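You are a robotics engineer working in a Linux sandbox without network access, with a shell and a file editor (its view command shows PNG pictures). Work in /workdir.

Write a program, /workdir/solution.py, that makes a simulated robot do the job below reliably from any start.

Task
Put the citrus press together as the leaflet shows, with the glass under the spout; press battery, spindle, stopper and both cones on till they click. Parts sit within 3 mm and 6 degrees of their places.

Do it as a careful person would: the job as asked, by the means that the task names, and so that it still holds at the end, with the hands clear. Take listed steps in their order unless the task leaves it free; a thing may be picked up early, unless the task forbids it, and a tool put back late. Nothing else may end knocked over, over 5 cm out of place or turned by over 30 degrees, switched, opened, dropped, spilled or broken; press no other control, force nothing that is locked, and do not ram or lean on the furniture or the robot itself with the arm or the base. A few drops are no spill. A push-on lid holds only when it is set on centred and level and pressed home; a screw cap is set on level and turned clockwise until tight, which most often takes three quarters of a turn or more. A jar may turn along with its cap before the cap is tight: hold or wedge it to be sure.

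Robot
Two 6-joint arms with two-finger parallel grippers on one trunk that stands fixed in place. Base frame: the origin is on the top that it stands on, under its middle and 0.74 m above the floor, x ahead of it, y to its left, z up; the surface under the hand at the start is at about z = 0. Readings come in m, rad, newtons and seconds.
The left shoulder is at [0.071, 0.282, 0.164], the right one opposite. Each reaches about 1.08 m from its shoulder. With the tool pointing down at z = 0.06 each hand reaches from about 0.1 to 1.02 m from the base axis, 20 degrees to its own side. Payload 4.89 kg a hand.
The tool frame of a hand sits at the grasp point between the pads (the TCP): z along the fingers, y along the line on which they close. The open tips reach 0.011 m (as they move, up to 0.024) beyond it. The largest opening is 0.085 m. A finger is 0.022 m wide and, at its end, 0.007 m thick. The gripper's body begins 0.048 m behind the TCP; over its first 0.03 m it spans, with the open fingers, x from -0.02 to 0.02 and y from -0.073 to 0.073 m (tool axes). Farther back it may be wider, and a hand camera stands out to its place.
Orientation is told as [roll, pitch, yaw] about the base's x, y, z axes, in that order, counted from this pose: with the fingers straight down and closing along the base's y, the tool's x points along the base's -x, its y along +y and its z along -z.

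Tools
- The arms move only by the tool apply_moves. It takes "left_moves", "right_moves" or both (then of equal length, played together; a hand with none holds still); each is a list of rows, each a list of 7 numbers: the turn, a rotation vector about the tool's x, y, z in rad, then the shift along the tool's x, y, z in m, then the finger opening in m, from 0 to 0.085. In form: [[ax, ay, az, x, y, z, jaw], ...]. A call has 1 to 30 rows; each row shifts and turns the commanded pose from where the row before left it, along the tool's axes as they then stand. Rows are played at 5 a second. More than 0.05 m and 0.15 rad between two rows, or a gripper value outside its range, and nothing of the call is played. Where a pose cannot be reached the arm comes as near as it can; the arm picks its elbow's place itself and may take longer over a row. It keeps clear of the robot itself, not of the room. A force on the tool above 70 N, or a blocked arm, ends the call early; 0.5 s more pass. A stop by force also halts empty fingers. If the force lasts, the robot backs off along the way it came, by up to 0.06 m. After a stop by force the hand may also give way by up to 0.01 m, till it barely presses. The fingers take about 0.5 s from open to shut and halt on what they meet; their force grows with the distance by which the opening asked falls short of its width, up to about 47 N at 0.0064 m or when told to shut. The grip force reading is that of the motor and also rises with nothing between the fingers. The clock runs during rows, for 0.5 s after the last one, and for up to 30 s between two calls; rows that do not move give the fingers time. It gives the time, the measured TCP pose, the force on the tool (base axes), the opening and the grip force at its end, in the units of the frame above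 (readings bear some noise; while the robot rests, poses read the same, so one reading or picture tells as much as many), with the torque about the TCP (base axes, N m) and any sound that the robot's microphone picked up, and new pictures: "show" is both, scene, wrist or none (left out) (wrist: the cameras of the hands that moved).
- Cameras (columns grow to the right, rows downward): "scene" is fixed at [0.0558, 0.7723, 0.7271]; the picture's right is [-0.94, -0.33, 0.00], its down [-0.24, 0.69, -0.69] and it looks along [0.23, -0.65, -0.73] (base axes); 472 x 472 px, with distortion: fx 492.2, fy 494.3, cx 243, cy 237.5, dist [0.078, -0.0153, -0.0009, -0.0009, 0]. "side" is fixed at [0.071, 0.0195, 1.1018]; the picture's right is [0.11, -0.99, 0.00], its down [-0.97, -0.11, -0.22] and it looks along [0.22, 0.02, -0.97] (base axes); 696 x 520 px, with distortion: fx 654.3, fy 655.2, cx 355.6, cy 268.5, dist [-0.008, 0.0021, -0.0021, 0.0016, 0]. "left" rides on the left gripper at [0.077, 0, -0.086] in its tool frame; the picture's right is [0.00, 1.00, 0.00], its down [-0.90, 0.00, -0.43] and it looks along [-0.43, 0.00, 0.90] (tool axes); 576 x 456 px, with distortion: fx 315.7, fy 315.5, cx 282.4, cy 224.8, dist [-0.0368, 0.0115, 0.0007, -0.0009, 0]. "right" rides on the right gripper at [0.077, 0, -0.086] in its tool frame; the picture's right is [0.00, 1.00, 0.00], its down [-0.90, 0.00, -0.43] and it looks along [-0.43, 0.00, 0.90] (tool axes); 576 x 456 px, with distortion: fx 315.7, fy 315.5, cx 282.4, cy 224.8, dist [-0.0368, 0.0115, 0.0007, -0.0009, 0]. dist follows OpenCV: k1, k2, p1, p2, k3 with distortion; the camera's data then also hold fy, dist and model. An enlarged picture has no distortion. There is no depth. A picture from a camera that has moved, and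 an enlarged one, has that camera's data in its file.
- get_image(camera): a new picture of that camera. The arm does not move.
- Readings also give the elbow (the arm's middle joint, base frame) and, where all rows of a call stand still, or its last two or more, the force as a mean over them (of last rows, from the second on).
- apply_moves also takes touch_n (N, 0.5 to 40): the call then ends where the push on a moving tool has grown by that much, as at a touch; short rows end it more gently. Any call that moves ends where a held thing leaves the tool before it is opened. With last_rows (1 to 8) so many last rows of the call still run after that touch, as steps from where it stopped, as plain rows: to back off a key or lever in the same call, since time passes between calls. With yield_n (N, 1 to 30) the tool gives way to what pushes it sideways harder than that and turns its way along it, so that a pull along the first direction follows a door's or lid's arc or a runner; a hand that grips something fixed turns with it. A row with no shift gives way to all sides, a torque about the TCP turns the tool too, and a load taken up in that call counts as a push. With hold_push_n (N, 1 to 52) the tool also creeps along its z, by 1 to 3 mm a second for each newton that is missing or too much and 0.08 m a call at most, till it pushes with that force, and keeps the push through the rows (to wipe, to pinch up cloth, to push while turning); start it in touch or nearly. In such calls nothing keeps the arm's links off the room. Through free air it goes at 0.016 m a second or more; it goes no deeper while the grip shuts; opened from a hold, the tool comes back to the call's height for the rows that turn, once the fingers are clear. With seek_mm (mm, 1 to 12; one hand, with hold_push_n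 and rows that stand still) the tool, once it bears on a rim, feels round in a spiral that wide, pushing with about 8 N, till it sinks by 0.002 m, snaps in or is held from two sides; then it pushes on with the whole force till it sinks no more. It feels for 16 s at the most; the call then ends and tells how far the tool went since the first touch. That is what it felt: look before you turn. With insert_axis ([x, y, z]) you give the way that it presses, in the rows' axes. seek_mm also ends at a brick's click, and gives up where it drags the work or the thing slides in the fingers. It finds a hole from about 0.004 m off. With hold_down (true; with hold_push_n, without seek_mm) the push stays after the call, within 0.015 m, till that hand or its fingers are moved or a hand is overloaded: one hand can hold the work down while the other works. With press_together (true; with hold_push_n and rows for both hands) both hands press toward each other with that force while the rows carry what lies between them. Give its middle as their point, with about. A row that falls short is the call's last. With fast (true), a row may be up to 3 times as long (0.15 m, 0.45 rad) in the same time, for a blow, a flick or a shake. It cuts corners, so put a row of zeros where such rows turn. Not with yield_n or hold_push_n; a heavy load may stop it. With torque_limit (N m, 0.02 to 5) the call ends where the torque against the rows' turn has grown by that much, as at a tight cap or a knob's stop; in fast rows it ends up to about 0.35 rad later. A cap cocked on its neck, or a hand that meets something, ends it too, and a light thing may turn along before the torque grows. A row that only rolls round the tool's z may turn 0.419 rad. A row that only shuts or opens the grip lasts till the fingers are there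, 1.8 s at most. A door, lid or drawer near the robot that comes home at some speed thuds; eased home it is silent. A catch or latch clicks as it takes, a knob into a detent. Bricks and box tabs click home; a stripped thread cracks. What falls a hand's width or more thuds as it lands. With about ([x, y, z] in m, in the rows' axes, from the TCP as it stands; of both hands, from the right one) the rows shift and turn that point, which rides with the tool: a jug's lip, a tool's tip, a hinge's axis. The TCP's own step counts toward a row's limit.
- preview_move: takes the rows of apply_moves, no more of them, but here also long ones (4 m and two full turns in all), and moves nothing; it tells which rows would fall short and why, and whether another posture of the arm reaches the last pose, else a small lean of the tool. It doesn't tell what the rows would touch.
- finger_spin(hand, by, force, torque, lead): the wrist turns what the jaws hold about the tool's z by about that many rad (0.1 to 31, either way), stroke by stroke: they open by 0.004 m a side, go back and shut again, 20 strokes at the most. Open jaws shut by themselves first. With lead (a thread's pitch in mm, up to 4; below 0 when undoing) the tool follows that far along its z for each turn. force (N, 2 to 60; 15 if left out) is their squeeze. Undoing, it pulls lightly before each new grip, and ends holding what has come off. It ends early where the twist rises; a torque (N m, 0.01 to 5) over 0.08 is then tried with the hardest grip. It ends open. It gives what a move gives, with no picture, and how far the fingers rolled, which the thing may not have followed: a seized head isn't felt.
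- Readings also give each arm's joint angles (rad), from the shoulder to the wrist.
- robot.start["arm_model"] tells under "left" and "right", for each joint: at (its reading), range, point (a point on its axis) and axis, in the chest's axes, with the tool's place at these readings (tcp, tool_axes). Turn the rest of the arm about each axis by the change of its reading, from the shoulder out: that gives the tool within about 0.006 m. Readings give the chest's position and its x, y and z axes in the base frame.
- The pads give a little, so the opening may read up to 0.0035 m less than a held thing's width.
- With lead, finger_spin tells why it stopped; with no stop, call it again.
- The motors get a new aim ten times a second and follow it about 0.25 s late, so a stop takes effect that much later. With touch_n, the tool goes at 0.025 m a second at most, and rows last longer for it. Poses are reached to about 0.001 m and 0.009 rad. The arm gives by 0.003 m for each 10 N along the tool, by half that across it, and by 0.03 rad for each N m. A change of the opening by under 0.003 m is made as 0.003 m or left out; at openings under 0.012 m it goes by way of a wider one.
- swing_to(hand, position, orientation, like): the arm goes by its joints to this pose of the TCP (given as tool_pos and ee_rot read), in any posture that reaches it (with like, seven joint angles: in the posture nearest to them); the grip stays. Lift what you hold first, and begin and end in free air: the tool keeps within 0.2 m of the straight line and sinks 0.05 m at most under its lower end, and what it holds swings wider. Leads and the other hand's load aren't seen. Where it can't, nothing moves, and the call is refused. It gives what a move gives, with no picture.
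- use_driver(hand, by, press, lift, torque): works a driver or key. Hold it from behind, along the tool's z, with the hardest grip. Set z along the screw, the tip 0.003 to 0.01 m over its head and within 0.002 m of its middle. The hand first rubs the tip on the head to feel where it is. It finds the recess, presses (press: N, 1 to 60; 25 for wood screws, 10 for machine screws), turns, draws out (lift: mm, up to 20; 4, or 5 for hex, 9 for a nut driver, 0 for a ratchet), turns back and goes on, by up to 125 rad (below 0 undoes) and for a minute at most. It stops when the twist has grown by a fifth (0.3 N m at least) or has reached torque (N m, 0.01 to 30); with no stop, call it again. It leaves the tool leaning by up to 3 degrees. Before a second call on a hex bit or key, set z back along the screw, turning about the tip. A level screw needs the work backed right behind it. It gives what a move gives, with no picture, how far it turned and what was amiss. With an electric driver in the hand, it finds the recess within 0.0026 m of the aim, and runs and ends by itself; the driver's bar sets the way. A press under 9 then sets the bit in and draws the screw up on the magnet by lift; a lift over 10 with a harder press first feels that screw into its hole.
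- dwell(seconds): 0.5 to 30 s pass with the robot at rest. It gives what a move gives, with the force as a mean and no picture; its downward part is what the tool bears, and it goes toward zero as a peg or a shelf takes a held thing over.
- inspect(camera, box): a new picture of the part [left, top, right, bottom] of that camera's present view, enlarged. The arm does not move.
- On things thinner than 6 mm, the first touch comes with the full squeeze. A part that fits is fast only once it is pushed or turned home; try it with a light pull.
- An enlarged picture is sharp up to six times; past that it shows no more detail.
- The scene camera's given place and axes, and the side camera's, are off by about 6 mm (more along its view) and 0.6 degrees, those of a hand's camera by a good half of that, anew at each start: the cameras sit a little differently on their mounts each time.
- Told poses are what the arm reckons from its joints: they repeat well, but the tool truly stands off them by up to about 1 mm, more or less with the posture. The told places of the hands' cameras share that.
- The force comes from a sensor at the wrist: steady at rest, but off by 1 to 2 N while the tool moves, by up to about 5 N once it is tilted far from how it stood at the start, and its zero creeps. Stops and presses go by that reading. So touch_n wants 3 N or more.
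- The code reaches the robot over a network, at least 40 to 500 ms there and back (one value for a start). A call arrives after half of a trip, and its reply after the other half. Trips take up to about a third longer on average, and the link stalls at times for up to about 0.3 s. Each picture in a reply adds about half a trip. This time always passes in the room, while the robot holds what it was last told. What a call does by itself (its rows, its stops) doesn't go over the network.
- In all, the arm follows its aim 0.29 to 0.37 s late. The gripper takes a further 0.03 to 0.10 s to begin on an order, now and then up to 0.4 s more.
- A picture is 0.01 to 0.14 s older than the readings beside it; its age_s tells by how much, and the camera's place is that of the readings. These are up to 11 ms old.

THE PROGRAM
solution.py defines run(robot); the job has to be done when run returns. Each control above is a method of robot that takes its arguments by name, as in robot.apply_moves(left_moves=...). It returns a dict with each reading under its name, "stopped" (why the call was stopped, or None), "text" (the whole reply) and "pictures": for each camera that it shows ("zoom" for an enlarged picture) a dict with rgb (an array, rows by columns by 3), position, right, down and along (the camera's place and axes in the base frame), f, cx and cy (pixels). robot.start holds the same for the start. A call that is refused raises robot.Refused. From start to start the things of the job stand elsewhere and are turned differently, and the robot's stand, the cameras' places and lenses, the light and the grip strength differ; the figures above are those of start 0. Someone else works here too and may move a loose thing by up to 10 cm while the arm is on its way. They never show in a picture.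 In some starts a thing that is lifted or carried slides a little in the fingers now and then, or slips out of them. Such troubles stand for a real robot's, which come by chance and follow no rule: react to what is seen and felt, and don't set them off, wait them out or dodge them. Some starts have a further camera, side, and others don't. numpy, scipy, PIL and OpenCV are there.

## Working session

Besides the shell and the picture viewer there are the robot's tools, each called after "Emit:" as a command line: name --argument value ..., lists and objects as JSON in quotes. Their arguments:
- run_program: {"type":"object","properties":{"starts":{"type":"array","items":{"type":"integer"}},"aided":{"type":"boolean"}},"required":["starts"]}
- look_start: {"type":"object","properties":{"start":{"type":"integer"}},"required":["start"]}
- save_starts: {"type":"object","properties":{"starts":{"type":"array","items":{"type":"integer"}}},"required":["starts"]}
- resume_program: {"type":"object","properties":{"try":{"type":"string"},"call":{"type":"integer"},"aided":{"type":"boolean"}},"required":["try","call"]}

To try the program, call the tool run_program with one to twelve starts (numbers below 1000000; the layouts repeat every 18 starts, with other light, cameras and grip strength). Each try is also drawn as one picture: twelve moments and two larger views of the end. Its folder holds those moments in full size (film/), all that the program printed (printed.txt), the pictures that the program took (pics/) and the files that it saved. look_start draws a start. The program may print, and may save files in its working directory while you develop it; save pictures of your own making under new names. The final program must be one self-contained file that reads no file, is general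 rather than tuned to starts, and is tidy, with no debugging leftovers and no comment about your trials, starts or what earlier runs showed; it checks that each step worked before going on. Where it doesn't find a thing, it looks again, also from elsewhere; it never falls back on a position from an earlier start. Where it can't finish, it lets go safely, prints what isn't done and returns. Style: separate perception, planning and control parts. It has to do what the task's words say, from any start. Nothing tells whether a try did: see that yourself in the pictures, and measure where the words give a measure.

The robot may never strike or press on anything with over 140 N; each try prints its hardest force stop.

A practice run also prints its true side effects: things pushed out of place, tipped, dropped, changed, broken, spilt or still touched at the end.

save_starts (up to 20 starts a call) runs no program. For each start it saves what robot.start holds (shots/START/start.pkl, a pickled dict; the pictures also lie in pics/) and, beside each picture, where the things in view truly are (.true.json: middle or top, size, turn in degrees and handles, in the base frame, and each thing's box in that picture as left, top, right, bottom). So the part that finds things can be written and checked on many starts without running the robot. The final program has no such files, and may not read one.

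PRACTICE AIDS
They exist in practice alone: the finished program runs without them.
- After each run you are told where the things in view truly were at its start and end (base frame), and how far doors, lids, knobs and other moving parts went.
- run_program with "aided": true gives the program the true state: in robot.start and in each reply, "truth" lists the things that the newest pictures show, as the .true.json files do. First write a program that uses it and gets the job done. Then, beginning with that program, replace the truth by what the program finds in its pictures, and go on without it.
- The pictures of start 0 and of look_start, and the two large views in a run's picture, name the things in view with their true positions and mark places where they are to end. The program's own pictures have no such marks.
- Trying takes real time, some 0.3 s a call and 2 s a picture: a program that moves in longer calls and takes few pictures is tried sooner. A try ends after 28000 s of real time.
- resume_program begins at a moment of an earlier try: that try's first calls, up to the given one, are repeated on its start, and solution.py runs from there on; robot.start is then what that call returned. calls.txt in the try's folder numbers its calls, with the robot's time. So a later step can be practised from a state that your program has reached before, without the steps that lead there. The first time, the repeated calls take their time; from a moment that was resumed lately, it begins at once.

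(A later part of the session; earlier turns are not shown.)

```bash
cd /workdir/dev; cat s7_job.py; cat dev.py; cat drop.py
```

```text
# ======================================================================================
# The job
# ======================================================================================

MOST_SETBACKS = 9                       # for one part


class Job:
    def __init__(self, robot):
        self.world = World()
        self.rig = Rig(robot, self.world)
        self.scout = Scout(self.rig, self.world)
        self.done = set()
        self.last_seen = None           # the arm that last had the part in view, and the part's place
        self.misses = 0                 # how often the part has failed to go in

    def grasp_planner(self, part):
        return GraspPlanner(self.rig.planner, part)

    # ---- taking a part

    def lose_sight(self, arm, part):
        self.last_seen = arm, self.world.loose.pop(part.name)[:3, 3]
        return Setback("it isn't where it was")

    def plan_closely(self, part):
        """Look at a loose part from nearby, with the hand that is to take it, and plan the transfer."""
        world = self.world
        transfer = self.grasp_planner(part).plan(world.loose[part.name])
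        arm = self.rig.take_turn(transfer.hand if transfer else nearer_hand(world.loose[part.name]))
        found = self.scout.measure(arm, part, world.loose[part.name])
        if found.score < SURE:
            raise self.lose_sight(arm, part)
        world.loose[part.name] = found.pose
        planner = self.grasp_planner(part)
        transfer = planner.plan(found.pose, [arm.hand]) or planner.plan(found.pose, [other_hand(arm.hand)])
        if transfer is None:
            self.drag(part)
            raise Setback("there is no way to take it as it lay")
        log("plan", show_transfer(transfer))  # DEV
        return transfer

    def touch_from_above(self, hand, tool, force):
        """Bring the shut fingertips down to a tool pose and on till they touch. Returns the arm, and whether they do."""
        arm = self.rig.take_turn(hand)
        self.rig.go(arm, raised(tool, APPROACH * Z), 0.0)
        arm.rest()
        arm.heard_click = False
        return arm, bool(arm.feel(raised(tool, -0.014 * Z), force, 3 * MM))

    def drag(self, part):
        """Draw a hemmed-in part into the open, with the fingertips lightly on it."""
        plan = self.grasp_planner(part).dragging(self.world.loose[part.name])
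        log("drag", plan and (plan[0], where(plan[1]), plan[2] / MM))  # DEV
        if plan is None:
            self.world.current = False
            return
        hand, tool, shift = plan
        arm, _ = self.touch_from_above(hand, tool, 4)
        arm.line(shifted(arm.aim, -1.2 * MM * Z))
        arm.feel(shifted(arm.aim, shift), 12, 4 * MM)
        arm.line(shifted(arm.aim, APPROACH * Z), 0.012)
        self.last_seen = arm, self.world.loose.pop(part.name)[:3, 3] + shift / 2

    def pick(self, part):
        world, transfer = self.world, self.plan_closely(part)
        arm, pose, grip = self.rig.take_turn(transfer.hand), world.loose[part.name], transfer.grip
        world.shunned.append((arm.hand, transfer.pick))
        self.rig.go(arm, backed(transfer.pick, APPROACH), transfer.opening)
        view = arm.look(apply(pose, part.shape.points))
        check = refit(part.shape, pose, [view], freedom((1, 1, 0.3), (0, 0, 1)), freedom((6, 6, 0), (0, 0, 10)),
                      world.hiders(part.shape))
        log("pre-grasp", check.score, change(pose, check.pose))  # DEV
        snap([view], [(part.shape, check.pose)], part.name + " pre")  # DEV
        if check.score < 0.7 * SURE:
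            raise self.lose_sight(arm, part)
        if np.linalg.norm(apply(check.pose, part.shape.points) - apply(pose, part.shape.points), axis=1).mean() > 4 * MM:
            world.loose[part.name] = check.pose
            raise Setback("it has been moved")
        grasp = check.pose @ inv(pose) @ transfer.pick
        arm.feel(grasp)
        if gap(arm.pose, grasp)[0] > 3 * MM:
            arm.line(backed(grasp, APPROACH), 0.012)
            raise Setback("the fingers don't get to it")
        arm.set_jaw((grip.width - grip.squeeze) * MM)
        if not arm.grips(grip):
            arm.set_jaw(transfer.opening)
            arm.line(backed(grasp, APPROACH), 0.012)
            raise Setback("the fingers didn't close on it")
        world.shunned.pop()
        planned, in_tool = inv(transfer.pick) @ pose, inv(arm.pose) @ check.pose
        in_tool = shifted(in_tool, (planned - in_tool)[1, 3] * Y)
        arm.load = Load(part, transfer, in_tool, in_tool, planned)
        self.last_seen = arm, world.loose.pop(part.name)[:3, 3]
        stop = arm.line(raised(grasp, RISE * Z), 0.008) or arm.line(lifted(grasp), 0.015)
        if stop:
            raise Setback(stop)

    # ---- bringing it on

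    def bring(self, arm):
        """Take a held part to its seat or to a rest, by a new plan if the old one no longer holds."""
        load = arm.load
        if not load.as_planned:
            transfer = self.grasp_planner(load.part).onward(load, seat_allowed=self.misses % 3 < 2)
            if transfer is None:
                self.put_back(arm)
                raise Setback("there is no way on with this grasp")
            log("new plan", show_transfer(transfer))  # DEV
            load.transfer, load.planned = transfer, load.in_tool
        try:
            self.insert(arm) if load.transfer.rest is None else self.put_down(arm)
        except Setback:
            if load.as_planned:
                self.world.shunned.append((arm.hand, load.transfer.place))
                self.misses += load.transfer.rest is None
            load.planned = None
            self.last_seen = arm, apply(arm.pose, load.in_tool[:3, 3])
            raise

    def look_at_load(self, arm, *more):
        """A picture of the held part and of more points; it tells anew how the part lies in the fingers."""
        view = arm.look(np.concatenate([apply(arm.pose @ arm.load.in_tool, arm.load.part.shape.points), *more]))
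        if arm.load is None:
            raise Setback("it is no longer in the hand")
        self.scout.follow_load(arm, view)
        return view

    def tool_for(self, arm, seat):
        """The tool pose, turned least from the present one, that has the held part in its seat."""
        part, held = arm.load.part, arm.pose @ arm.load.in_tool
        if part.turns_over and held[2, 2] < 0:
            held = held @ frame(part.height * Z, DOWN)
        if part.symmetry:
            goal = min(alike_poses(part, seat), key=lambda pose: gap(pose, held)[1])
        else:
            goal = frame(seat[:3, 3], rot(turn_between(held[:3, 2], seat[:3, 2])) @ held[:3, :3])
        return goal @ inv(held) @ arm.pose

    def insert(self, arm):
        world, load, part = self.world, arm.load, arm.load.part
        high, hover, clear = way_in(part, world.base)
        self.rig.go(arm, raised(load.transfer.place, high))
        above, views = arm.aim, []
        try:
            for offset in (hover, clear):
                views.append(self.look_at_load(arm, apply(seat_pose(part, world.base), part.shape.points * [1, 1, 0]),
                                               apply(world.base, BASE.solids[2].corners())))
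                loads = [(load.part.shape, view.tool @ load.in_tool) for view in views]
                seat = self.scout.seat(part, views, loads)
                snap(views[-1:], world.press() + loads[-1:], part.name + " hover")  # DEV
                if not load.as_planned:
                    raise Setback("it has slid in the fingers")
                goal = self.tool_for(arm, seat)
                goal = raised(goal, drop_offset(part, goal, seat))
                if arm.feel(raised(goal, offset)):
                    raise Setback("it met something on its way in")
            self.lower(arm, part, goal)
            if part.onto != "base":
                self.straighten(arm, raised(goal, (seat_pose(part, world.base) - seat)[:3, 3]))
            if part.clicks:
                self.press(arm, goal)
            if arm.load is None and not arm.heard_click:
                raise Setback("it is no longer in the hand")
        except Setback:
            arm.line(shifted(arm.aim, max(above[2, 3] - arm.aim[2, 3] - 0.03, 0) * Z), 0.01)
            arm.line(above, 0.015)
            raise
        world.fitted[part.name] = inv(world.base) @ seat
        if part.clicks and arm.heard_click:
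            self.done.add(part.name)
        self.let_go(arm)
        if part.drop:
            self.centre(part, (goal - seat)[:3, 3])

    def lower(self, arm, part, goal):
        """From just over its seat, feel the held part in."""
        def caught():
            return arm.load and not arm.heard_click and arm.above(goal) > max(2.0, part.entry / 2) * MM

        arm.heard_click, bottom = False, raised(goal, (-8 if part.clicks else 0 if part.drop else -1) * MM * Z)
        arm.feel(bottom, 6, 3 * MM)
        log("touch at", (arm.pose - goal)[:3, 3] / MM, "force", arm.force)  # DEV
        if caught() and part.clicks:
            arm.feel(bottom, 11, 2 * MM)
            log("firmer at", (arm.pose - goal)[:3, 3] / MM, "force", arm.force)  # DEV
        if caught():
            arm.push_down(20 if part.clicks else 9, seek_mm=min(4 + 2 * self.misses, 8))
            log("seek at", (arm.pose - goal)[:3, 3] / MM, arm.heard_click)  # DEV
        if caught():
            raise Setback("it doesn't go in")

    def straighten(self, arm, goal):
        """With the held part, draw the loose one that takes it to its proper place on the base."""
        shift = (goal - arm.pose)[:3, 3] * [1, 1, 0]
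        if arm.load and np.linalg.norm(shift) > MM:
            arm.aim = arm.pose
            arm.feel(shifted(arm.aim, shift + 0.5 * MM * Z), 4, MM)
            log("straighten", shift / MM, "to", (arm.pose - goal)[:3, 3] / MM)  # DEV

    def press(self, arm, goal):
        """Press the held part down, harder each time, till it clicks."""
        for force in (15, 25, 36):
            if arm.load and not arm.heard_click and arm.above(goal) > -7 * MM:
                arm.feel(shifted(arm.aim, -(arm.above(goal) + (6 + 0.35 * force) * MM) * Z), force, 2 * MM)
                log("press", force, "at", (arm.pose - goal)[:3, 3] / MM, "force", arm.force, arm.heard_click)  # DEV

    def let_go(self, arm):
        release = arm.load.transfer.grip.release if arm.load else arm.opening + 8 * MM
        arm.load = None
        arm.set_jaw(release)
        arm.line(backed(arm.aim, APPROACH), 0.012)

    def set_down(self, arm, goal):
        """Lower the held part from above to the tool pose goal, till it bears, and leave it there."""
        load = arm.load
        arm.line(raised(goal, RISE * Z), 0.015)
        arm.feel(raised(goal, -5 * MM * Z), 4, 3 * MM)
        log("down at", (arm.pose - goal)[:3, 3] / MM, "force", arm.force)  # DEV
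        self.world.loose[load.part.name] = arm.pose @ load.in_tool
        self.misses += self.misses % 3 == 2
        self.let_go(arm)

    def put_down(self, arm):
        load = arm.load
        self.rig.go(arm, raised(load.transfer.place, LIFT * Z))
        view = self.look_at_load(arm)
        snap([view], [(load.part.shape, view.tool @ load.in_tool)], load.part.name + " held")  # DEV
        if not load.as_planned:
            raise Setback("it has slid in the fingers")
        self.set_down(arm, self.tool_for(arm, load.transfer.rest))
        self.world.loose[load.part.name] = landing(load.part, self.world.loose[load.part.name])

    def put_back(self, arm):
        """Leave the held part where it was taken from."""
        pick = arm.load.transfer.pick
        self.rig.go(arm, lifted(pick))
        self.set_down(arm, pick)

    # ---- making sure of it

    def press_home(self, part):
        """Press a part that stands in its seat with the shut fingertips. Tells whether it clicked."""
        pose = self.world.base @ self.world.fitted[part.name]
        plan = self.grasp_planner(part).pressing(apply(pose, part.height * Z))
        if plan is None:
            raise Setback("there is no way to press it")
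        hand, tool = plan
        arm, touches = self.touch_from_above(hand, tool, 6)
        for force in (32, 42, 52):
            if touches and not arm.heard_click:
                arm.push_down(force)
                log("fingertips", force, "at", (arm.pose - tool)[:3, 3] / MM, arm.force, arm.heard_click)  # DEV
        arm.line(raised(tool, APPROACH * Z), 0.012)
        return arm.heard_click

    def centre(self, part, side):
        """Close the fingers round a part that hangs off its seat toward a side, so that it slips home."""
        world, narrow = self.world, 2 * part.shape.high[0] + MM
        seat, wide = seat_pose(part, world.base), narrow + 0.028
        plan = self.grasp_planner(part).centring(seat, side * [1, 1, 0], wide, narrow)
        if plan is None:
            raise Setback("there is no way to centre it")
        arm, tool = self.rig.take_turn(plan[0]), plan[1]
        self.rig.go(arm, raised(tool, LIFT * Z), wide)
        view = arm.look(apply(world.base, BASE.solids[2].corners()))
        self.scout.follow_base([view])
        snap([view], world.press(), part.name + " centre")  # DEV
        tool = raised(tool, (seat_pose(part, world.base) - seat)[:3, 3])
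        if not arm.feel(tool):
            for opening in (narrow + 0.016, narrow + 0.01, narrow + 0.005, narrow, narrow + 0.012):
                arm.set_jaw(opening)
        arm.line(raised(tool, LIFT * Z), 0.012)

    def secure(self, part):
        """See that a part that was left on the press sits right, or else have it taken off again."""
        world = self.world
        arm = self.rig.take_turn(self.last_seen[0].hand if self.last_seen else nearer_hand(seat_pose(part, world.base)))
        if not self.scout.check_fitted(arm, part):
            self.last_seen = arm, (world.base @ world.fitted.pop(part.name))[:3, 3]
            raise Setback("it isn't in its seat")
        aside, up, angle = misplacement(part, world.fitted[part.name])
        if part.clicks and aside < 3 * MM and up < part.entry * MM / 2 and angle < 8:
            if not self.press_home(part):
                raise Setback("it doesn't click")
        elif part.drop and (angle > 4 or up > 2.5 * MM):
            pose = world.base @ world.fitted[part.name]
            lean = pose[:3, 2] * np.sign(pose[2, 2])
            self.centre(part, apply(pose, part.shape.middle) - world.base[:3, 3] + 0.02 * lean)
            raise Setback("it sat askew")
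        elif aside > 2.3 * MM or abs(up) > 3 * MM or angle > 4:
            world.loose[part.name] = world.base @ world.fitted.pop(part.name)
            raise Setback("it sits askew")
        self.done.add(part.name)

    # ---- the order of things

    def find(self, part):
        arm, place = self.last_seen or (None, None)
        if arm is None or not self.scout.search(self.rig.take_turn(arm.hand), part, place):
            self.world.current = False
            raise Setback("it isn't to be seen")

    def step(self, part):
        if not self.world.current:
            self.scout.survey()
        elif self.rig.loaded:
            self.bring(self.rig.take_turn(self.rig.loaded.hand))
        elif part.name in self.world.fitted:
            self.secure(part)
        elif part.name in self.world.loose:
            self.pick(part)
        else:
            self.find(part)

    def assemble(self, part, most_setbacks=MOST_SETBACKS):
        """Bring one part on, or make sure of it anew if it is on. Tells whether that worked."""
        if part.name in self.done and part.name != "glass":  # DEV
            return True  # DEV
        log("=====", part.name)  # DEV
        self.done.discard(part.name)
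        setbacks = 0
        for _ in range(5 * MOST_SETBACKS):
            if part.name in self.done or setbacks > most_setbacks:
                break
            try:
                checkpoint(self)  # DEV
                self.step(part)
            except Setback as setback:
                print(f"{part.name}: {str(setback)[:90]}")
                log("SETBACK", setback)  # DEV
                setbacks += 1
        self.last_seen, self.misses = None, 0
        self.world.shunned, self.world.caution = [], 0.0
        return part.name in self.done

    def assemble_all(self):
        """Bring the parts on in order, as far as that works.

        The glass stands free, so it is seen to again before the spout overhangs it, and checked at the end.
        """
        glass = PART["glass"]
        for part in PARTS:
            if (part.name == "collector" and not self.assemble(glass)) or not self.assemble(part):
                return
        if len(PARTS) < 11:  # DEV
            return  # DEV
        self.assemble(glass, most_setbacks=0)

    def withdraw(self):
        """Leave the hands empty and clear of the press."""
        for arm in sorted(self.rig.arms.values(), key=lambda arm: arm.load is None):
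            try:
                if arm.load:
                    self.put_back(arm)
                self.rig.park(arm)
            except Setback as setback:
                print(f"The {arm.hand} arm stays where it is: {setback}")


def run(robot):
    robot = Counting(robot)  # DEV
    job = Job(robot)
    restore(job)  # DEV
    job.rig.unfold()
    job.assemble_all()
    job.withdraw()
    missing = [part.name for part in PARTS if part.name not in job.done]
    print("Not in place: " + ", ".join(missing) if missing else "The press is put together.")
    finish_dev(job)  # DEV


import pickle, os, time as _time
np.set_printoptions(precision=2, suppress=True, linewidth=170)
_LOG = open("log.txt", "w", buffering=1); _TR = open("trace.txt", "w", buffering=1); _N = [0, 0, 0.0]; _T0 = _time.time()
_KEPT = open("kept.pkl", "wb"); _CK = open("states.pkl", "wb"); _RESUME = None  # RESUME
class Counting:
    def __init__(s, robot):
        s.robot = robot; s.start = robot.start; s.Refused = robot.Refused; s.reply = {k: v for k, v in robot.start.items() if k.startswith(("left_", "right_"))}
        global _RESUME
        if _RESUME:
            def off(r):
                st = next(st for st in reversed(unpickle(r[0] + "/states.pkl")) if st["call"] == r[1])
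                return sum(np.abs(np.array(st["reply"][k]) - robot.start[k]).sum() for k in ("left_joint angles", "right_joint angles")) if "left_tool_pos" in robot.start else (0 if st.get("blind", r[-1] == "?") else 1)
            _RESUME = min(_RESUME, key=off); print("resuming", _RESUME)
            s.saved = next(st for st in reversed(unpickle(_RESUME[0] + "/states.pkl")) if st["call"] == _RESUME[1])
            s.start = {**s.saved["start"], **{k: v for k, v in robot.start.items() if k != "pictures"}}; _N[1] = _RESUME[1]
            if "left_tool_pos" not in robot.start: s.start.update(s.saved["reply"])
    def __getattr__(s, k):
        def call(**a):
            r = getattr(s.robot, k)(**a); _N[1] += 1
            if "left_tool_pos" in r: s.reply = {k: v for k, v in r.items() if k.startswith(("left_", "right_"))}
            return r
        return call
def unpickle(f):
    out = []
    with open(f, "rb") as h:
        try:
            while True: out.append(pickle.load(h))
        except (EOFError, pickle.UnpicklingError): return out
def checkpoint(job):
    robot = job.rig.arms["left"].robot; arms = {}
    for h, a in job.rig.arms.items():
        l = a.load
        arms[h] = dict(mount=a.mount.pose, anchored=a.mount.anchored, jaw=a.jaw, aim=a.aim, load=l and dict(
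            name=l.part.name, in_tool=l.in_tool, grasped=l.grasped, planned=l.planned,
            transfer={**l.transfer.__dict__, "grip": l.part.grips.index(l.transfer.grip)}))
    start = {k: v for k, v in robot.start.items() if k != "pictures"}
    start["pictures"] = {h: {**robot.start["pictures"][h], "rgb": np.zeros(robot.start["pictures"][h]["rgb"].shape[:2] + (0,))} for h in HANDS}
    pickle.dump(dict(call=_N[1], start=start, reply=getattr(robot, "reply", {}), world=job.world.__dict__, arms=arms, done=job.done, surveys=job.scout.surveys,
                     last=job.last_seen and (job.last_seen[0].hand, job.last_seen[1])), _CK); _CK.flush(); log("@")
def restore(job):
    if not _RESUME: return
    st = job.rig.arms["left"].robot.saved; job.world.__dict__.update(st["world"]); job.done = set(st["done"]); job.scout.surveys = st["surveys"]
    job.last_seen = st["last"] and (job.rig.arms[st["last"][0]], st["last"][1]); job.rig.unfold = lambda: None
    for h, d in st["arms"].items():
        a = job.rig.arms[h]; a.mount.pose, a.mount.anchored, a.jaw, a.aim = d["mount"], d["anchored"], d["jaw"], d["aim"]; l = d["load"]
        if l:
            p = PART[l["name"]]
            a.load = Load(p, Transfer(**{**l["transfer"], "grip": p.grips[l["transfer"]["grip"]]}), l["in_tool"], l.get("grasped", l["in_tool"]), l["planned"])
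    if _RESUME[2]:
        globals()["PARTS"] = PARTS[:[p.name for p in PARTS].index(_RESUME[2]) + 1]
def log(*a):
    print("%4d %5.0f" % (_N[1], _N[2]), *["%.2f" % x if isinstance(x, (float, np.floating)) else x for x in a], file=_LOG)
def trace(arm, rows, options, reply):
    _N[2] = reply["time"]
    extra = {k: v for k, v in reply.items() if not k.startswith(("left", "right", "chest", "stopped ")) and k not in ("text", "pictures", "time", "truth") and v is not None}
    if "stopped" in extra: extra["stopped"] = extra["stopped"].replace("the force on the tool changed by as much as was asked; the commanded pose now lies on the row's line, as far along as the tool got", "touch")
    print(_N[1], arm.hand, len(rows), {k: v for k, v in options.items() if k != "insert_axis"}, "jaw %.1f open %.1f grip %.0f" % (arm.jaw / MM, arm.opening / MM, reply[arm.hand + "_grip_force"]),
          "pos", arm.pose[:3, 3] / MM, "err", (arm.pose - arm.aim)[:3, 3] / MM, "F", arm.force, extra or "", file=_TR)
    if not reply["stopped"] and gap(arm.aim, arm.pose)[0] > 0.012: print("   TEXT", reply["text"][:900].replace("\n", " | "), "ROWS", np.array(rows)[:6].round(3).tolist(), file=_TR)
def where(p): return "%s tilt %.1f yaw %.1f" % ((p[:3, 3] / MM).round(1), np.degrees(angle_between(p[:3, 2], Z)), np.degrees(heading(p[:3, 0])))
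def change(a, b): return "d%s r%s" % (((b - a)[:3, 3] / MM).round(1), np.degrees(rotvec(b[:3, :3] @ a[:3, :3].T)).round(1))
def show_transfer(t): return "%s %.1f w%d open %.0f tilt %.0f/%.0f %s" % (t.hand, t.cost, t.grip.width, t.opening / MM, np.degrees(np.arccos(min(1, -t.pick[2, 2]))), np.degrees(np.arccos(min(1, -t.place[2, 2]))), "seat" if t.rest is None else "rest " + where(t.rest))
def keep(views, label, things=()):
    pickle.dump(dict(label=label, call=_N[1], things=[(next((p.name for p in PART.values() if p.shape is s), "base" if s is BASE else "?"), T) for s, T in things],
                     views=[dict(png=cv2.imencode(".png", v.rgb)[1], f=v.focal, c=v.centre, mount=v.mount.pose, tool=v.tool, open=cv2.imencode(".png", v.open_area)[1]) for v in views]), _KEPT); _KEPT.flush()
def snap(views, things, label):
    keep(views, label, things)
    for v in views:
        im = v.rgb.copy(); im[v.open_area == 0] = im[v.open_area == 0] * 0.8 + [30, 0, 30]
        for sh, T in things:
            for p in v.outline(sh, T, max(0.0012, sh.radius / 35), [t for t in things if t[0] is not sh]).pixels:
                cv2.circle(im, (int(p[0] * 8), int(p[1] * 8)), 6, (0, 255, 0), -1, cv2.LINE_AA, 3)
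        _N[0] += 1; cv2.imwrite("v%03d_%d_%s.jpg" % (_N[0], _N[1], label.replace(" ", "_")), im[::-1, ::-1, ::-1])
def finish_dev(job):
    log("real time", _time.time() - _T0)

# practice only: let each part go once at a random place of its way
_dropped = set(); _R = np.random.default_rng(int(_time.time() * 1000) % 100000); _play = Arm.play; _follow = Arm.follow
def follow(self, postures, goal):
    if not self.load or self.load.part.name in _dropped: return _follow(self, postures, goal)
    _dropped.add(self.load.part.name); got = []
    self.play = lambda poses: got.extend(poses); _follow(self, postures, goal); del self.play
    k = int(_R.integers(0, len(got))); rows = []; jaw = min(self.opening + 0.012, JAW_MAX)
    for j, pose in enumerate((got + got[-1:] * 2)[:k + 3][:30]):
        step = inv(self.aim) @ pose; self.aim = pose
        rows.append([*rotvec(step[:3, :3]).tolist(), *step[:3, 3].tolist(), float(self.jaw if j < min(k, 27) else jaw)])
    self.note(self.robot.apply_moves(**{f"{self.hand}_moves": rows})); self.aim = self.pose; self.jaw = jaw
    log("DROP", k, len(got), where(got[k] @ self.load.in_tool)); self.load = None
    return "dropped"
Arm.follow = follow
_assemble = Job.assemble
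def assemble(self, part, most_setbacks=5):
    if not _assemble(self, part, most_setbacks):
        log("FAILED", part.name); print("FAILED", part.name)
        if self.rig.loaded: self.withdraw()
        return part.name not in ("collector", "spindle")
    return True
Job.assemble = assemble
MOST_SETBACKS = 5
```

```bash
cd /workdir/dev; sed -n 1,330p s3_perception.py
```

```text
# ======================================================================================
# Perception: pictures of the hand cameras, and shapes fitted to their edges
# ======================================================================================

def ramp(values, start, end):
    return np.clip((values - start) / (end - start), 0, 1)


# How much a pixel is of a colour, from its log brightness and its log red and log blue over green.
TINTS = {
    "red": lambda light, r, b: ramp(r + b, 0.15, 0.55),
    "yellow": lambda light, r, b: ramp(b, -0.5, -0.75) * ramp(r + 0.31 * b, 0.06, -0.06),
    "orange": lambda light, r, b: ramp(b, -0.5, -0.7) * ramp(r + 0.31 * b, -0.06, 0.06),
    "blue": lambda light, r, b: ramp(b - r, 0.36, 0.56),
    "dark": lambda light, r, b: ramp(light - np.median(light), 0.3, -0.3) * ramp(b - r, 0.56, 0.36),
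    "plain": lambda light, r, b: ramp(b - r, -0.34, -0.16),
}
VIVID = ("red", "yellow", "orange", "blue")


def sample(image, pixels):
    """The image's values at an array of pixel places."""
    flat = np.float32(pixels).reshape(-1, pixels.shape[-2], 2)
    values = cv2.remap(image, flat, None, cv2.INTER_LINEAR, borderMode=cv2.BORDER_REPLICATE)
    return values.reshape(*pixels.shape[:-1], *image.shape[2:])


def edge_energy(tensor, normals):
    """From a structure tensor: the squared contrast across an edge with this normal, and along it."""
    nx, ny = normals[..., 0], normals[..., 1]
    across = tensor[..., 0] * nx * nx + 2 * tensor[..., 1] * nx * ny + tensor[..., 2] * ny * ny
    return across, tensor[..., 0] + tensor[..., 2] - across


class Mount:
    """How a hand's camera truly sits on the tool."""

    def __init__(self):
        self.pose = CAMERA_MOUNT
        self.anchored = False

    def anchor(self, view):
        """Shift the camera so that it sees the open fingers' pads where they are."""
        axes = view.pose[:3, :3]
        starts = [Fit(shifted(view.tool, along * MM * axes[:, 2]), 0) for along in (0, -7, 7)]
        found = best_fit(PAD_EDGES, starts, [view], freedom((3, 3, 4), (0.3, 0.3, 0.3), axes))
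        log("pads", found.score, change(frame(), inv(view.tool) @ found.pose))  # DEV
        if found.score > 0.65:
            self.pose, self.anchored = inv(found.pose) @ view.pose, True

    def align(self, views):
        """Turn the camera about the pads so that the rays to matching features meet."""
        finder, matcher = cv2.SIFT_create(2500, contrastThreshold=0.012), cv2.BFMatcher()
        features = []
        for view in views:
            points, codes = finder.detectAndCompute(cv2.cvtColor(view.rgb, cv2.COLOR_RGB2GRAY), view.open_area)
            if len(points) > 10:
                pixels = np.array([point.pt for point in points]) - 0.25
                features.append((view, np.c_[(pixels - view.centre) / view.focal, np.ones(len(pixels))], codes))

        def meet(mount, a, b, rays_a, rays_b):
            a, b = a.tool @ mount, b.tool @ mount
            rays_a, rays_b = rays_a @ a[:3, :3].T, rays_b @ b[:3, :3].T
            sides = np.stack([rays_a, -rays_b, unit(np.cross(rays_a, rays_b))], 2)
            lengths = np.linalg.inv(sides) @ (b[:3, 3] - a[:3, 3])
            return lengths[:, 2] / MM, a[:3, 3] + rays_a * lengths[:, :1]

        pairs = []
        for k, (a, rays_a, codes_a) in enumerate(features):
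            for b, rays_b, codes_b in features[:k]:
                found = [m for m, n in matcher.knnMatch(codes_a, codes_b, 2) if m.distance < 0.75 * n.distance]
                if len(found) >= 6 and gap(a.tool, b.tool)[0] > 0.03:
                    first, second = rays_a[[m.queryIdx for m in found]], rays_b[[m.trainIdx for m in found]]
                    misses, places = meet(self.pose, a, b, first, second)
                    keep = np.flatnonzero((np.abs(misses) < 12) & (np.abs(places[:, 2] - 0.05) < 0.08))[:80]
                    pairs.append((a, b, first[keep], second[keep]))
        if sum(len(pair[2]) for pair in pairs) < 30:
            return

        def mount(v):
            return shifted(turned(self.pose, v[3:] * 0.006, PAD_EDGES.middle), v[:3] * 3 * MM * (not self.anchored))

        def misfit(v, scale):
            misses = np.concatenate([meet(mount(v), *pair)[0] for pair in pairs])
            return np.r_[np.sign(misses) * np.sqrt(np.log1p((misses / scale) ** 2)), 2 * v]

        state = np.zeros(6)
        for scale in (3.0, 1.0):
            state = least_squares(misfit, state, args=(scale,)).x
        log("align", np.median(np.abs(misfit(state, 1.0))), change(CAMERA_MOUNT, mount(state)))  # DEV
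        self.pose = mount(state)


@dataclass
class Outline:
    """Where a shape's edges should lie in a picture."""
    places: np.ndarray
    pixels: np.ndarray
    normals: np.ndarray         # outward, in the picture
    outward: np.ndarray         # the same directions in space
    grain: np.ndarray           # the size of a pixel there
    owners: np.ndarray


class View:
    """An undistorted picture of a hand's camera. masked: what rides with the tool and hides the view."""

    BINS = 8

    def __init__(self, picture, mount, tool, masked):
        self.rgb, self.mount = np.ascontiguousarray(picture["rgb"]), mount
        self.focal, self.centre = picture["f"], np.array([picture["cx"], picture["cy"]])
        self.size = np.array(self.rgb.shape[1::-1])
        self.tool, self.masked = tool, masked
        self.tint_maps, self.widened = {}, {}

    @property
    def pose(self):
        return self.tool @ self.mount.pose

    def project(self, points):
        local = apply(inv(self.pose), points)
        depth = np.maximum(local[..., 2:], 0.01)
        return local[..., :2] / depth * self.focal + self.centre, depth[..., 0]

    def index(self, pixels):
        """Where pixels lie in a flattened picture; those outside go to its border."""
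        columns, rows = (np.clip(pixels[..., k] + 0.5, 0, self.size[k] - 1).astype(np.int32) for k in (0, 1))
        return rows * int(self.size[0]) + columns

    def shows(self, pixels):
        """Which pixels are in the picture and not on the fingers."""
        return self.open_area.ravel()[self.index(pixels)] > 0

    def covered_by(self, things):
        """The pixels that these shapes, taken solid by solid as convex, may cover."""
        mask = np.zeros(self.rgb.shape[:2], np.uint8)
        for shape, pose in things:
            for solid in shape.solids:
                pixels = np.clip(self.project(apply(pose, solid.corners()))[0], -1e4, 1e4)
                cv2.fillConvexPoly(mask, cv2.convexHull(pixels.astype(np.int32)), 255)
        return mask

    @cached_property
    def open_area(self):
        return np.pad(255 - self.covered_by(self.masked)[4:-4, 4:-4], 4)

    def unexplained(self, known):
        """The open part of the picture that none of the known things covers."""
        return (self.open_area > 0) & (cv2.dilate(self.covered_by(known), None, iterations=2) == 0)

    def unlined(self, known):
        """The open part of the picture, but for the edges of the known things."""
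        lines = np.zeros(self.rgb.shape[:2], np.uint8)
        for shape, pose in known:
            others = [thing for thing in known if thing[0] is not shape]
            lines.flat[self.index(self.outline(shape, pose, MM, others).pixels)] = 1
        return (self.open_area > 0) & (cv2.dilate(lines, None, iterations=3) == 0)

    @cached_property
    def tensor(self):
        tone = cv2.GaussianBlur(np.log(np.float32(self.rgb) + 25), (0, 0), 0.7)
        light = tone.mean(2, keepdims=True)
        tone = np.concatenate([light, 1.2 * (tone - light)], 2)
        dx, dy = (cv2.Scharr(tone, -1, *order, scale=1 / 32) for order in ((1, 0), (0, 1)))
        tensor = np.stack([(dx * dx).sum(2), (dx * dy).sum(2), (dy * dy).sum(2)], 2)
        return tensor / (4 * np.median(tensor[..., 0] + tensor[..., 2]) + 2e-5)

    @cached_property
    def responses(self):
        """For each direction of the normal, how plainly an edge runs within a few pixels."""
        tensor, layers = cv2.GaussianBlur(self.tensor, (0, 0), 1.0), []
        for angle in np.arange(self.BINS) * np.pi / self.BINS:
            across, along = edge_energy(tensor, np.float32([math.cos(angle), math.sin(angle)]))
            layer = np.maximum(across - 2 * along, 0) / (across + along + 1)
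            layers.append(cv2.GaussianBlur(cv2.dilate(layer, np.ones((3, 3))), (0, 0), 1.0))
        return np.uint8(255 * np.array(layers))

    def responses_within(self, radius):
        """The responses, with edges counting that many pixels farther off."""
        if radius not in self.widened:
            disc = cv2.getStructuringElement(cv2.MORPH_ELLIPSE, (2 * radius + 1,) * 2)
            self.widened[radius] = np.array([cv2.blur(cv2.dilate(layer, disc), disc.shape) for layer in self.responses])
        return self.widened[radius]

    @cached_property
    def colours(self):
        tone = np.log(cv2.GaussianBlur(np.float32(self.rgb), (0, 0), 1.0) + 6)
        return tone.mean(2), tone[..., 0] - tone[..., 1], tone[..., 2] - tone[..., 1]

    @cached_property
    def gleam(self):
        """How much each pixel lies on a narrow streak that is whiter than what lies beside it."""
        size = int(np.clip(0.016 * self.focal * -self.pose[2, 2] / self.pose[2, 3], 7, 61))
        blue = np.log(cv2.GaussianBlur(np.float32(self.rgb[..., 2]), (0, 0), size / 16) + 6)
        disc = cv2.getStructuringElement(cv2.MORPH_ELLIPSE, (size, size))
        return cv2.dilate(ramp(cv2.morphologyEx(blue, cv2.MORPH_TOPHAT, disc), 0.1, 0.35), np.ones((size // 4,) * 2))

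    def tint(self, name):
        if name not in self.tint_maps:
            self.tint_maps[name] = np.float32(TINTS[name](*self.colours))
        return self.tint_maps[name]

    def outline(self, shape, pose, spacing, hiders=()):
        eye = self.pose[:3, 3]
        places, tangents, normals, owners = shape.outline(apply(inv(pose), eye), spacing)
        places, tangents, normals = apply(pose, places), tangents @ pose[:3, :3].T, normals @ pose[:3, :3].T
        pixels, depth = self.project(places)
        keep = self.shows(pixels)
        for other, at in hiders:
            rays, centre = unit(eye - places), apply(at, other.middle) - places
            near = np.flatnonzero(keep & (np.linalg.norm(np.cross(rays, centre), axis=1) < other.radius))
            if len(near):
                lifted = places[near] + 1.0 * MM * rays[near] + 0.3 * MM * normals[near]
                keep[near] = ~other.hides(apply(inv(at), lifted), apply(inv(at), eye))
        outward = unit(np.cross(tangents, places - eye))
        outward *= np.where((outward * normals).sum(1) < 0, -1, 1)[:, None]
        across = unit(self.project(places + 0.1 * MM * outward)[0] - pixels)
        return Outline(*(a[keep] for a in (places, pixels, across, outward, depth / self.focal, owners)))

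    def colour_match(self, shape, outline, pixels, offset):
        """How well the colours on both sides of edges at pixels (..., outline points, 2) suit the shape."""
        match = np.ones(pixels.shape[:-1], np.float32)
        steps = outline.normals * np.maximum(offset / outline.grain, 2.5)[:, None]
        for owner, name in enumerate(shape.tints):
            own = outline.owners == owner
            if own.any():
                inner, outer = (sample(self.tint(name), pixels[..., own, :] + s * steps[own]) for s in (-1, 1))
                match[..., own] = 0.1 + 0.9 * np.maximum(inner - 0.6 * outer, 0)
        return match

    def support(self, shape, outline, pixels, slack=0.0):
        """How well the edges of a shape show at pixels (..., outline points, 2), or within slack of them."""
        responses = self.responses_within(min(2 * round(slack / outline.grain.mean() / 2), 12))
        bins = np.round(np.arctan2(*outline.normals.T[::-1]) / np.pi * self.BINS).astype(int) % self.BINS
        values = responses.ravel()[self.index(pixels) + bins * responses[0].size] / np.float32(255)
        return values * self.colour_match(shape, outline, pixels, 2.5 * MM + slack) if shape.tints else values

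    def edges_near(self, shape, outline, reach, most=6):
        """The strongest edges across each outline point: their offsets outward, and their strengths."""
        steps = np.arange(-1 - math.ceil(reach / outline.grain.min() / 0.7), 0)
        steps = 0.7 * np.r_[steps, 0, -steps[::-1]]
        pixels = outline.pixels + steps[:, None, None] * outline.normals
        sideways = 1.5 * outline.normals[:, ::-1] * [1, -1]
        tensor = sum(sample(self.tensor, pixels + s * sideways) for s in (-1, 0, 1)) / 3
        across, along = edge_energy(tensor, outline.normals)
        before, here, after = np.sqrt(np.maximum([across[:-2], across[1:-1], across[2:]], 0))
        strength = (np.maximum(across - 2 * along, 0) / (across + along + 1))[1:-1]
        strength *= (here >= before) & (here > after) & self.shows(pixels[1:-1])
        if not shape.flutes:            # fluted flanks take on the colour of what is round them
            strength *= self.colour_match(shape, outline, pixels[1:-1], MM)
        offsets = steps[1:-1, None] + 0.35 * (before - after) / np.minimum(before - 2 * here + after, -1e-6)
        best = np.argsort(-strength, axis=0)[:most]
        return (np.take_along_axis(offsets, best, 0) * outline.grain).T, np.take_along_axis(strength, best, 0).T


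@dataclass
class Fit:
    pose: np.ndarray
    score: float                # the share of the outline that lies on edges
    count: int = 0              # how many outline points were in view

    @property
    def merit(self):
        """The score, lowered where little of the outline was in view."""
        return self.score * self.count / (self.count + 60)


def freedom(shift, turn, axes=np.eye(3)):
    """How far a pose may be off (one sigma) along and about these axes, as columns of twists."""
    twists = np.zeros((6, 6))
    twists[:3, :3], twists[3:, 3:] = axes * np.array(shift) * MM, axes * np.radians(turn)
    return twists[:, np.abs(twists).sum(0) > 0]


def fit(shape, start, views, twists, hiders=()):
    """The pose near start at which the shape's outline lies best on the edges of the views."""
    middle = apply(start, shape.middle)
    spacing = np.clip(shape.radius / 14, 1 * MM, 8 * MM)
    sway = (np.linalg.norm(twists[:3], axis=0) + shape.radius * np.linalg.norm(twists[3:], axis=0)).max()
    free = twists.shape[1]
    state = np.zeros(free + 2 * len(views))     # the pose, then a slight shift of each picture
    random = np.random.default_rng(0)
    score, count = 0.0, 0

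    def posed():
        twist = twists @ state[:free]
        return shifted(turned(start, twist[3:], middle), twist[:3])

    for reach, scatter in ((min(2 * sway, 16 * MM), 0.9), (min(sway, 5 * MM), 0.25), (1.5 * MM, 0)):
        pose, reach, blocks = posed(), max(reach, 1.5 * MM), []
        for k, view in enumerate(views):
            outline = view.outline(shape, pose, spacing, hiders)
            if len(outline.places) > 5:
                slopes = np.zeros((len(outline.places), len(state)))
                levers = np.cross(outline.places - apply(pose, shape.middle), outline.outward)
                slopes[:, :free] = np.c_[outline.outward, levers] @ twists
                here = slopes @ state
                slopes[:, free + 2 * k:free + 2 * k + 2] = outline.normals * 0.2 * MM * (len(views) > 1)
                offsets, strengths = view.edges_near(shape, outline, reach + 2 * outline.grain.max())
                blocks.append((slopes, offsets + here[:, None], strengths, outline.grain))
        if not blocks:
            return Fit(start, 0.0)
        slopes, offsets, strengths, grain = (np.float32(np.concatenate(a)) for a in zip(*blocks))
        states = np.tile(state, (24 if scatter else 1, 1))
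        states[1:, :free] += scatter * random.normal(size=(len(states) - 1, free))
        for tolerance in np.geomspace(max(reach / 6, 0.5 * MM), 0.3 * MM, 8):
            sigma = np.hypot(math.hypot(tolerance, shape.flutes), 0.7 * grain)
            misses = offsets - np.float32(states @ slopes.T)[..., None]
            votes = strengths * np.exp(-0.5 * (misses / sigma[:, None]) ** 2)
            total = votes.sum(2)
            weights = 0.3 * total / (total + 0.15) / sigma ** 2
            pull = weights * (votes * misses).sum(2) / (total + 1e-9)
            normal = (slopes.T * weights[:, None]) @ slopes + np.eye(len(state))
            states += np.linalg.solve(normal, (pull @ slopes - states)[..., None])[..., 0]
        support = votes.max(2).sum(1)
        best = np.argmax(support - 0.5 * (states ** 2).sum(1))
        state, score, count = states[best], support[best] / len(slopes), len(slopes)
    return Fit(posed(), float(score), count)


def refit(shape, start, views, tight, loose, hiders=()):
    """Fit a shape that has most likely stayed near start, but may have moved."""
    near, far = (fit(shape, start, views, twists, hiders) for twists in (tight, loose))
    return fit(shape, far.pose, views, tight, hiders) if far.merit > 1.2 * near.merit + 0.015 else near


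def find_held(shape, guesses, view, hiders):
```

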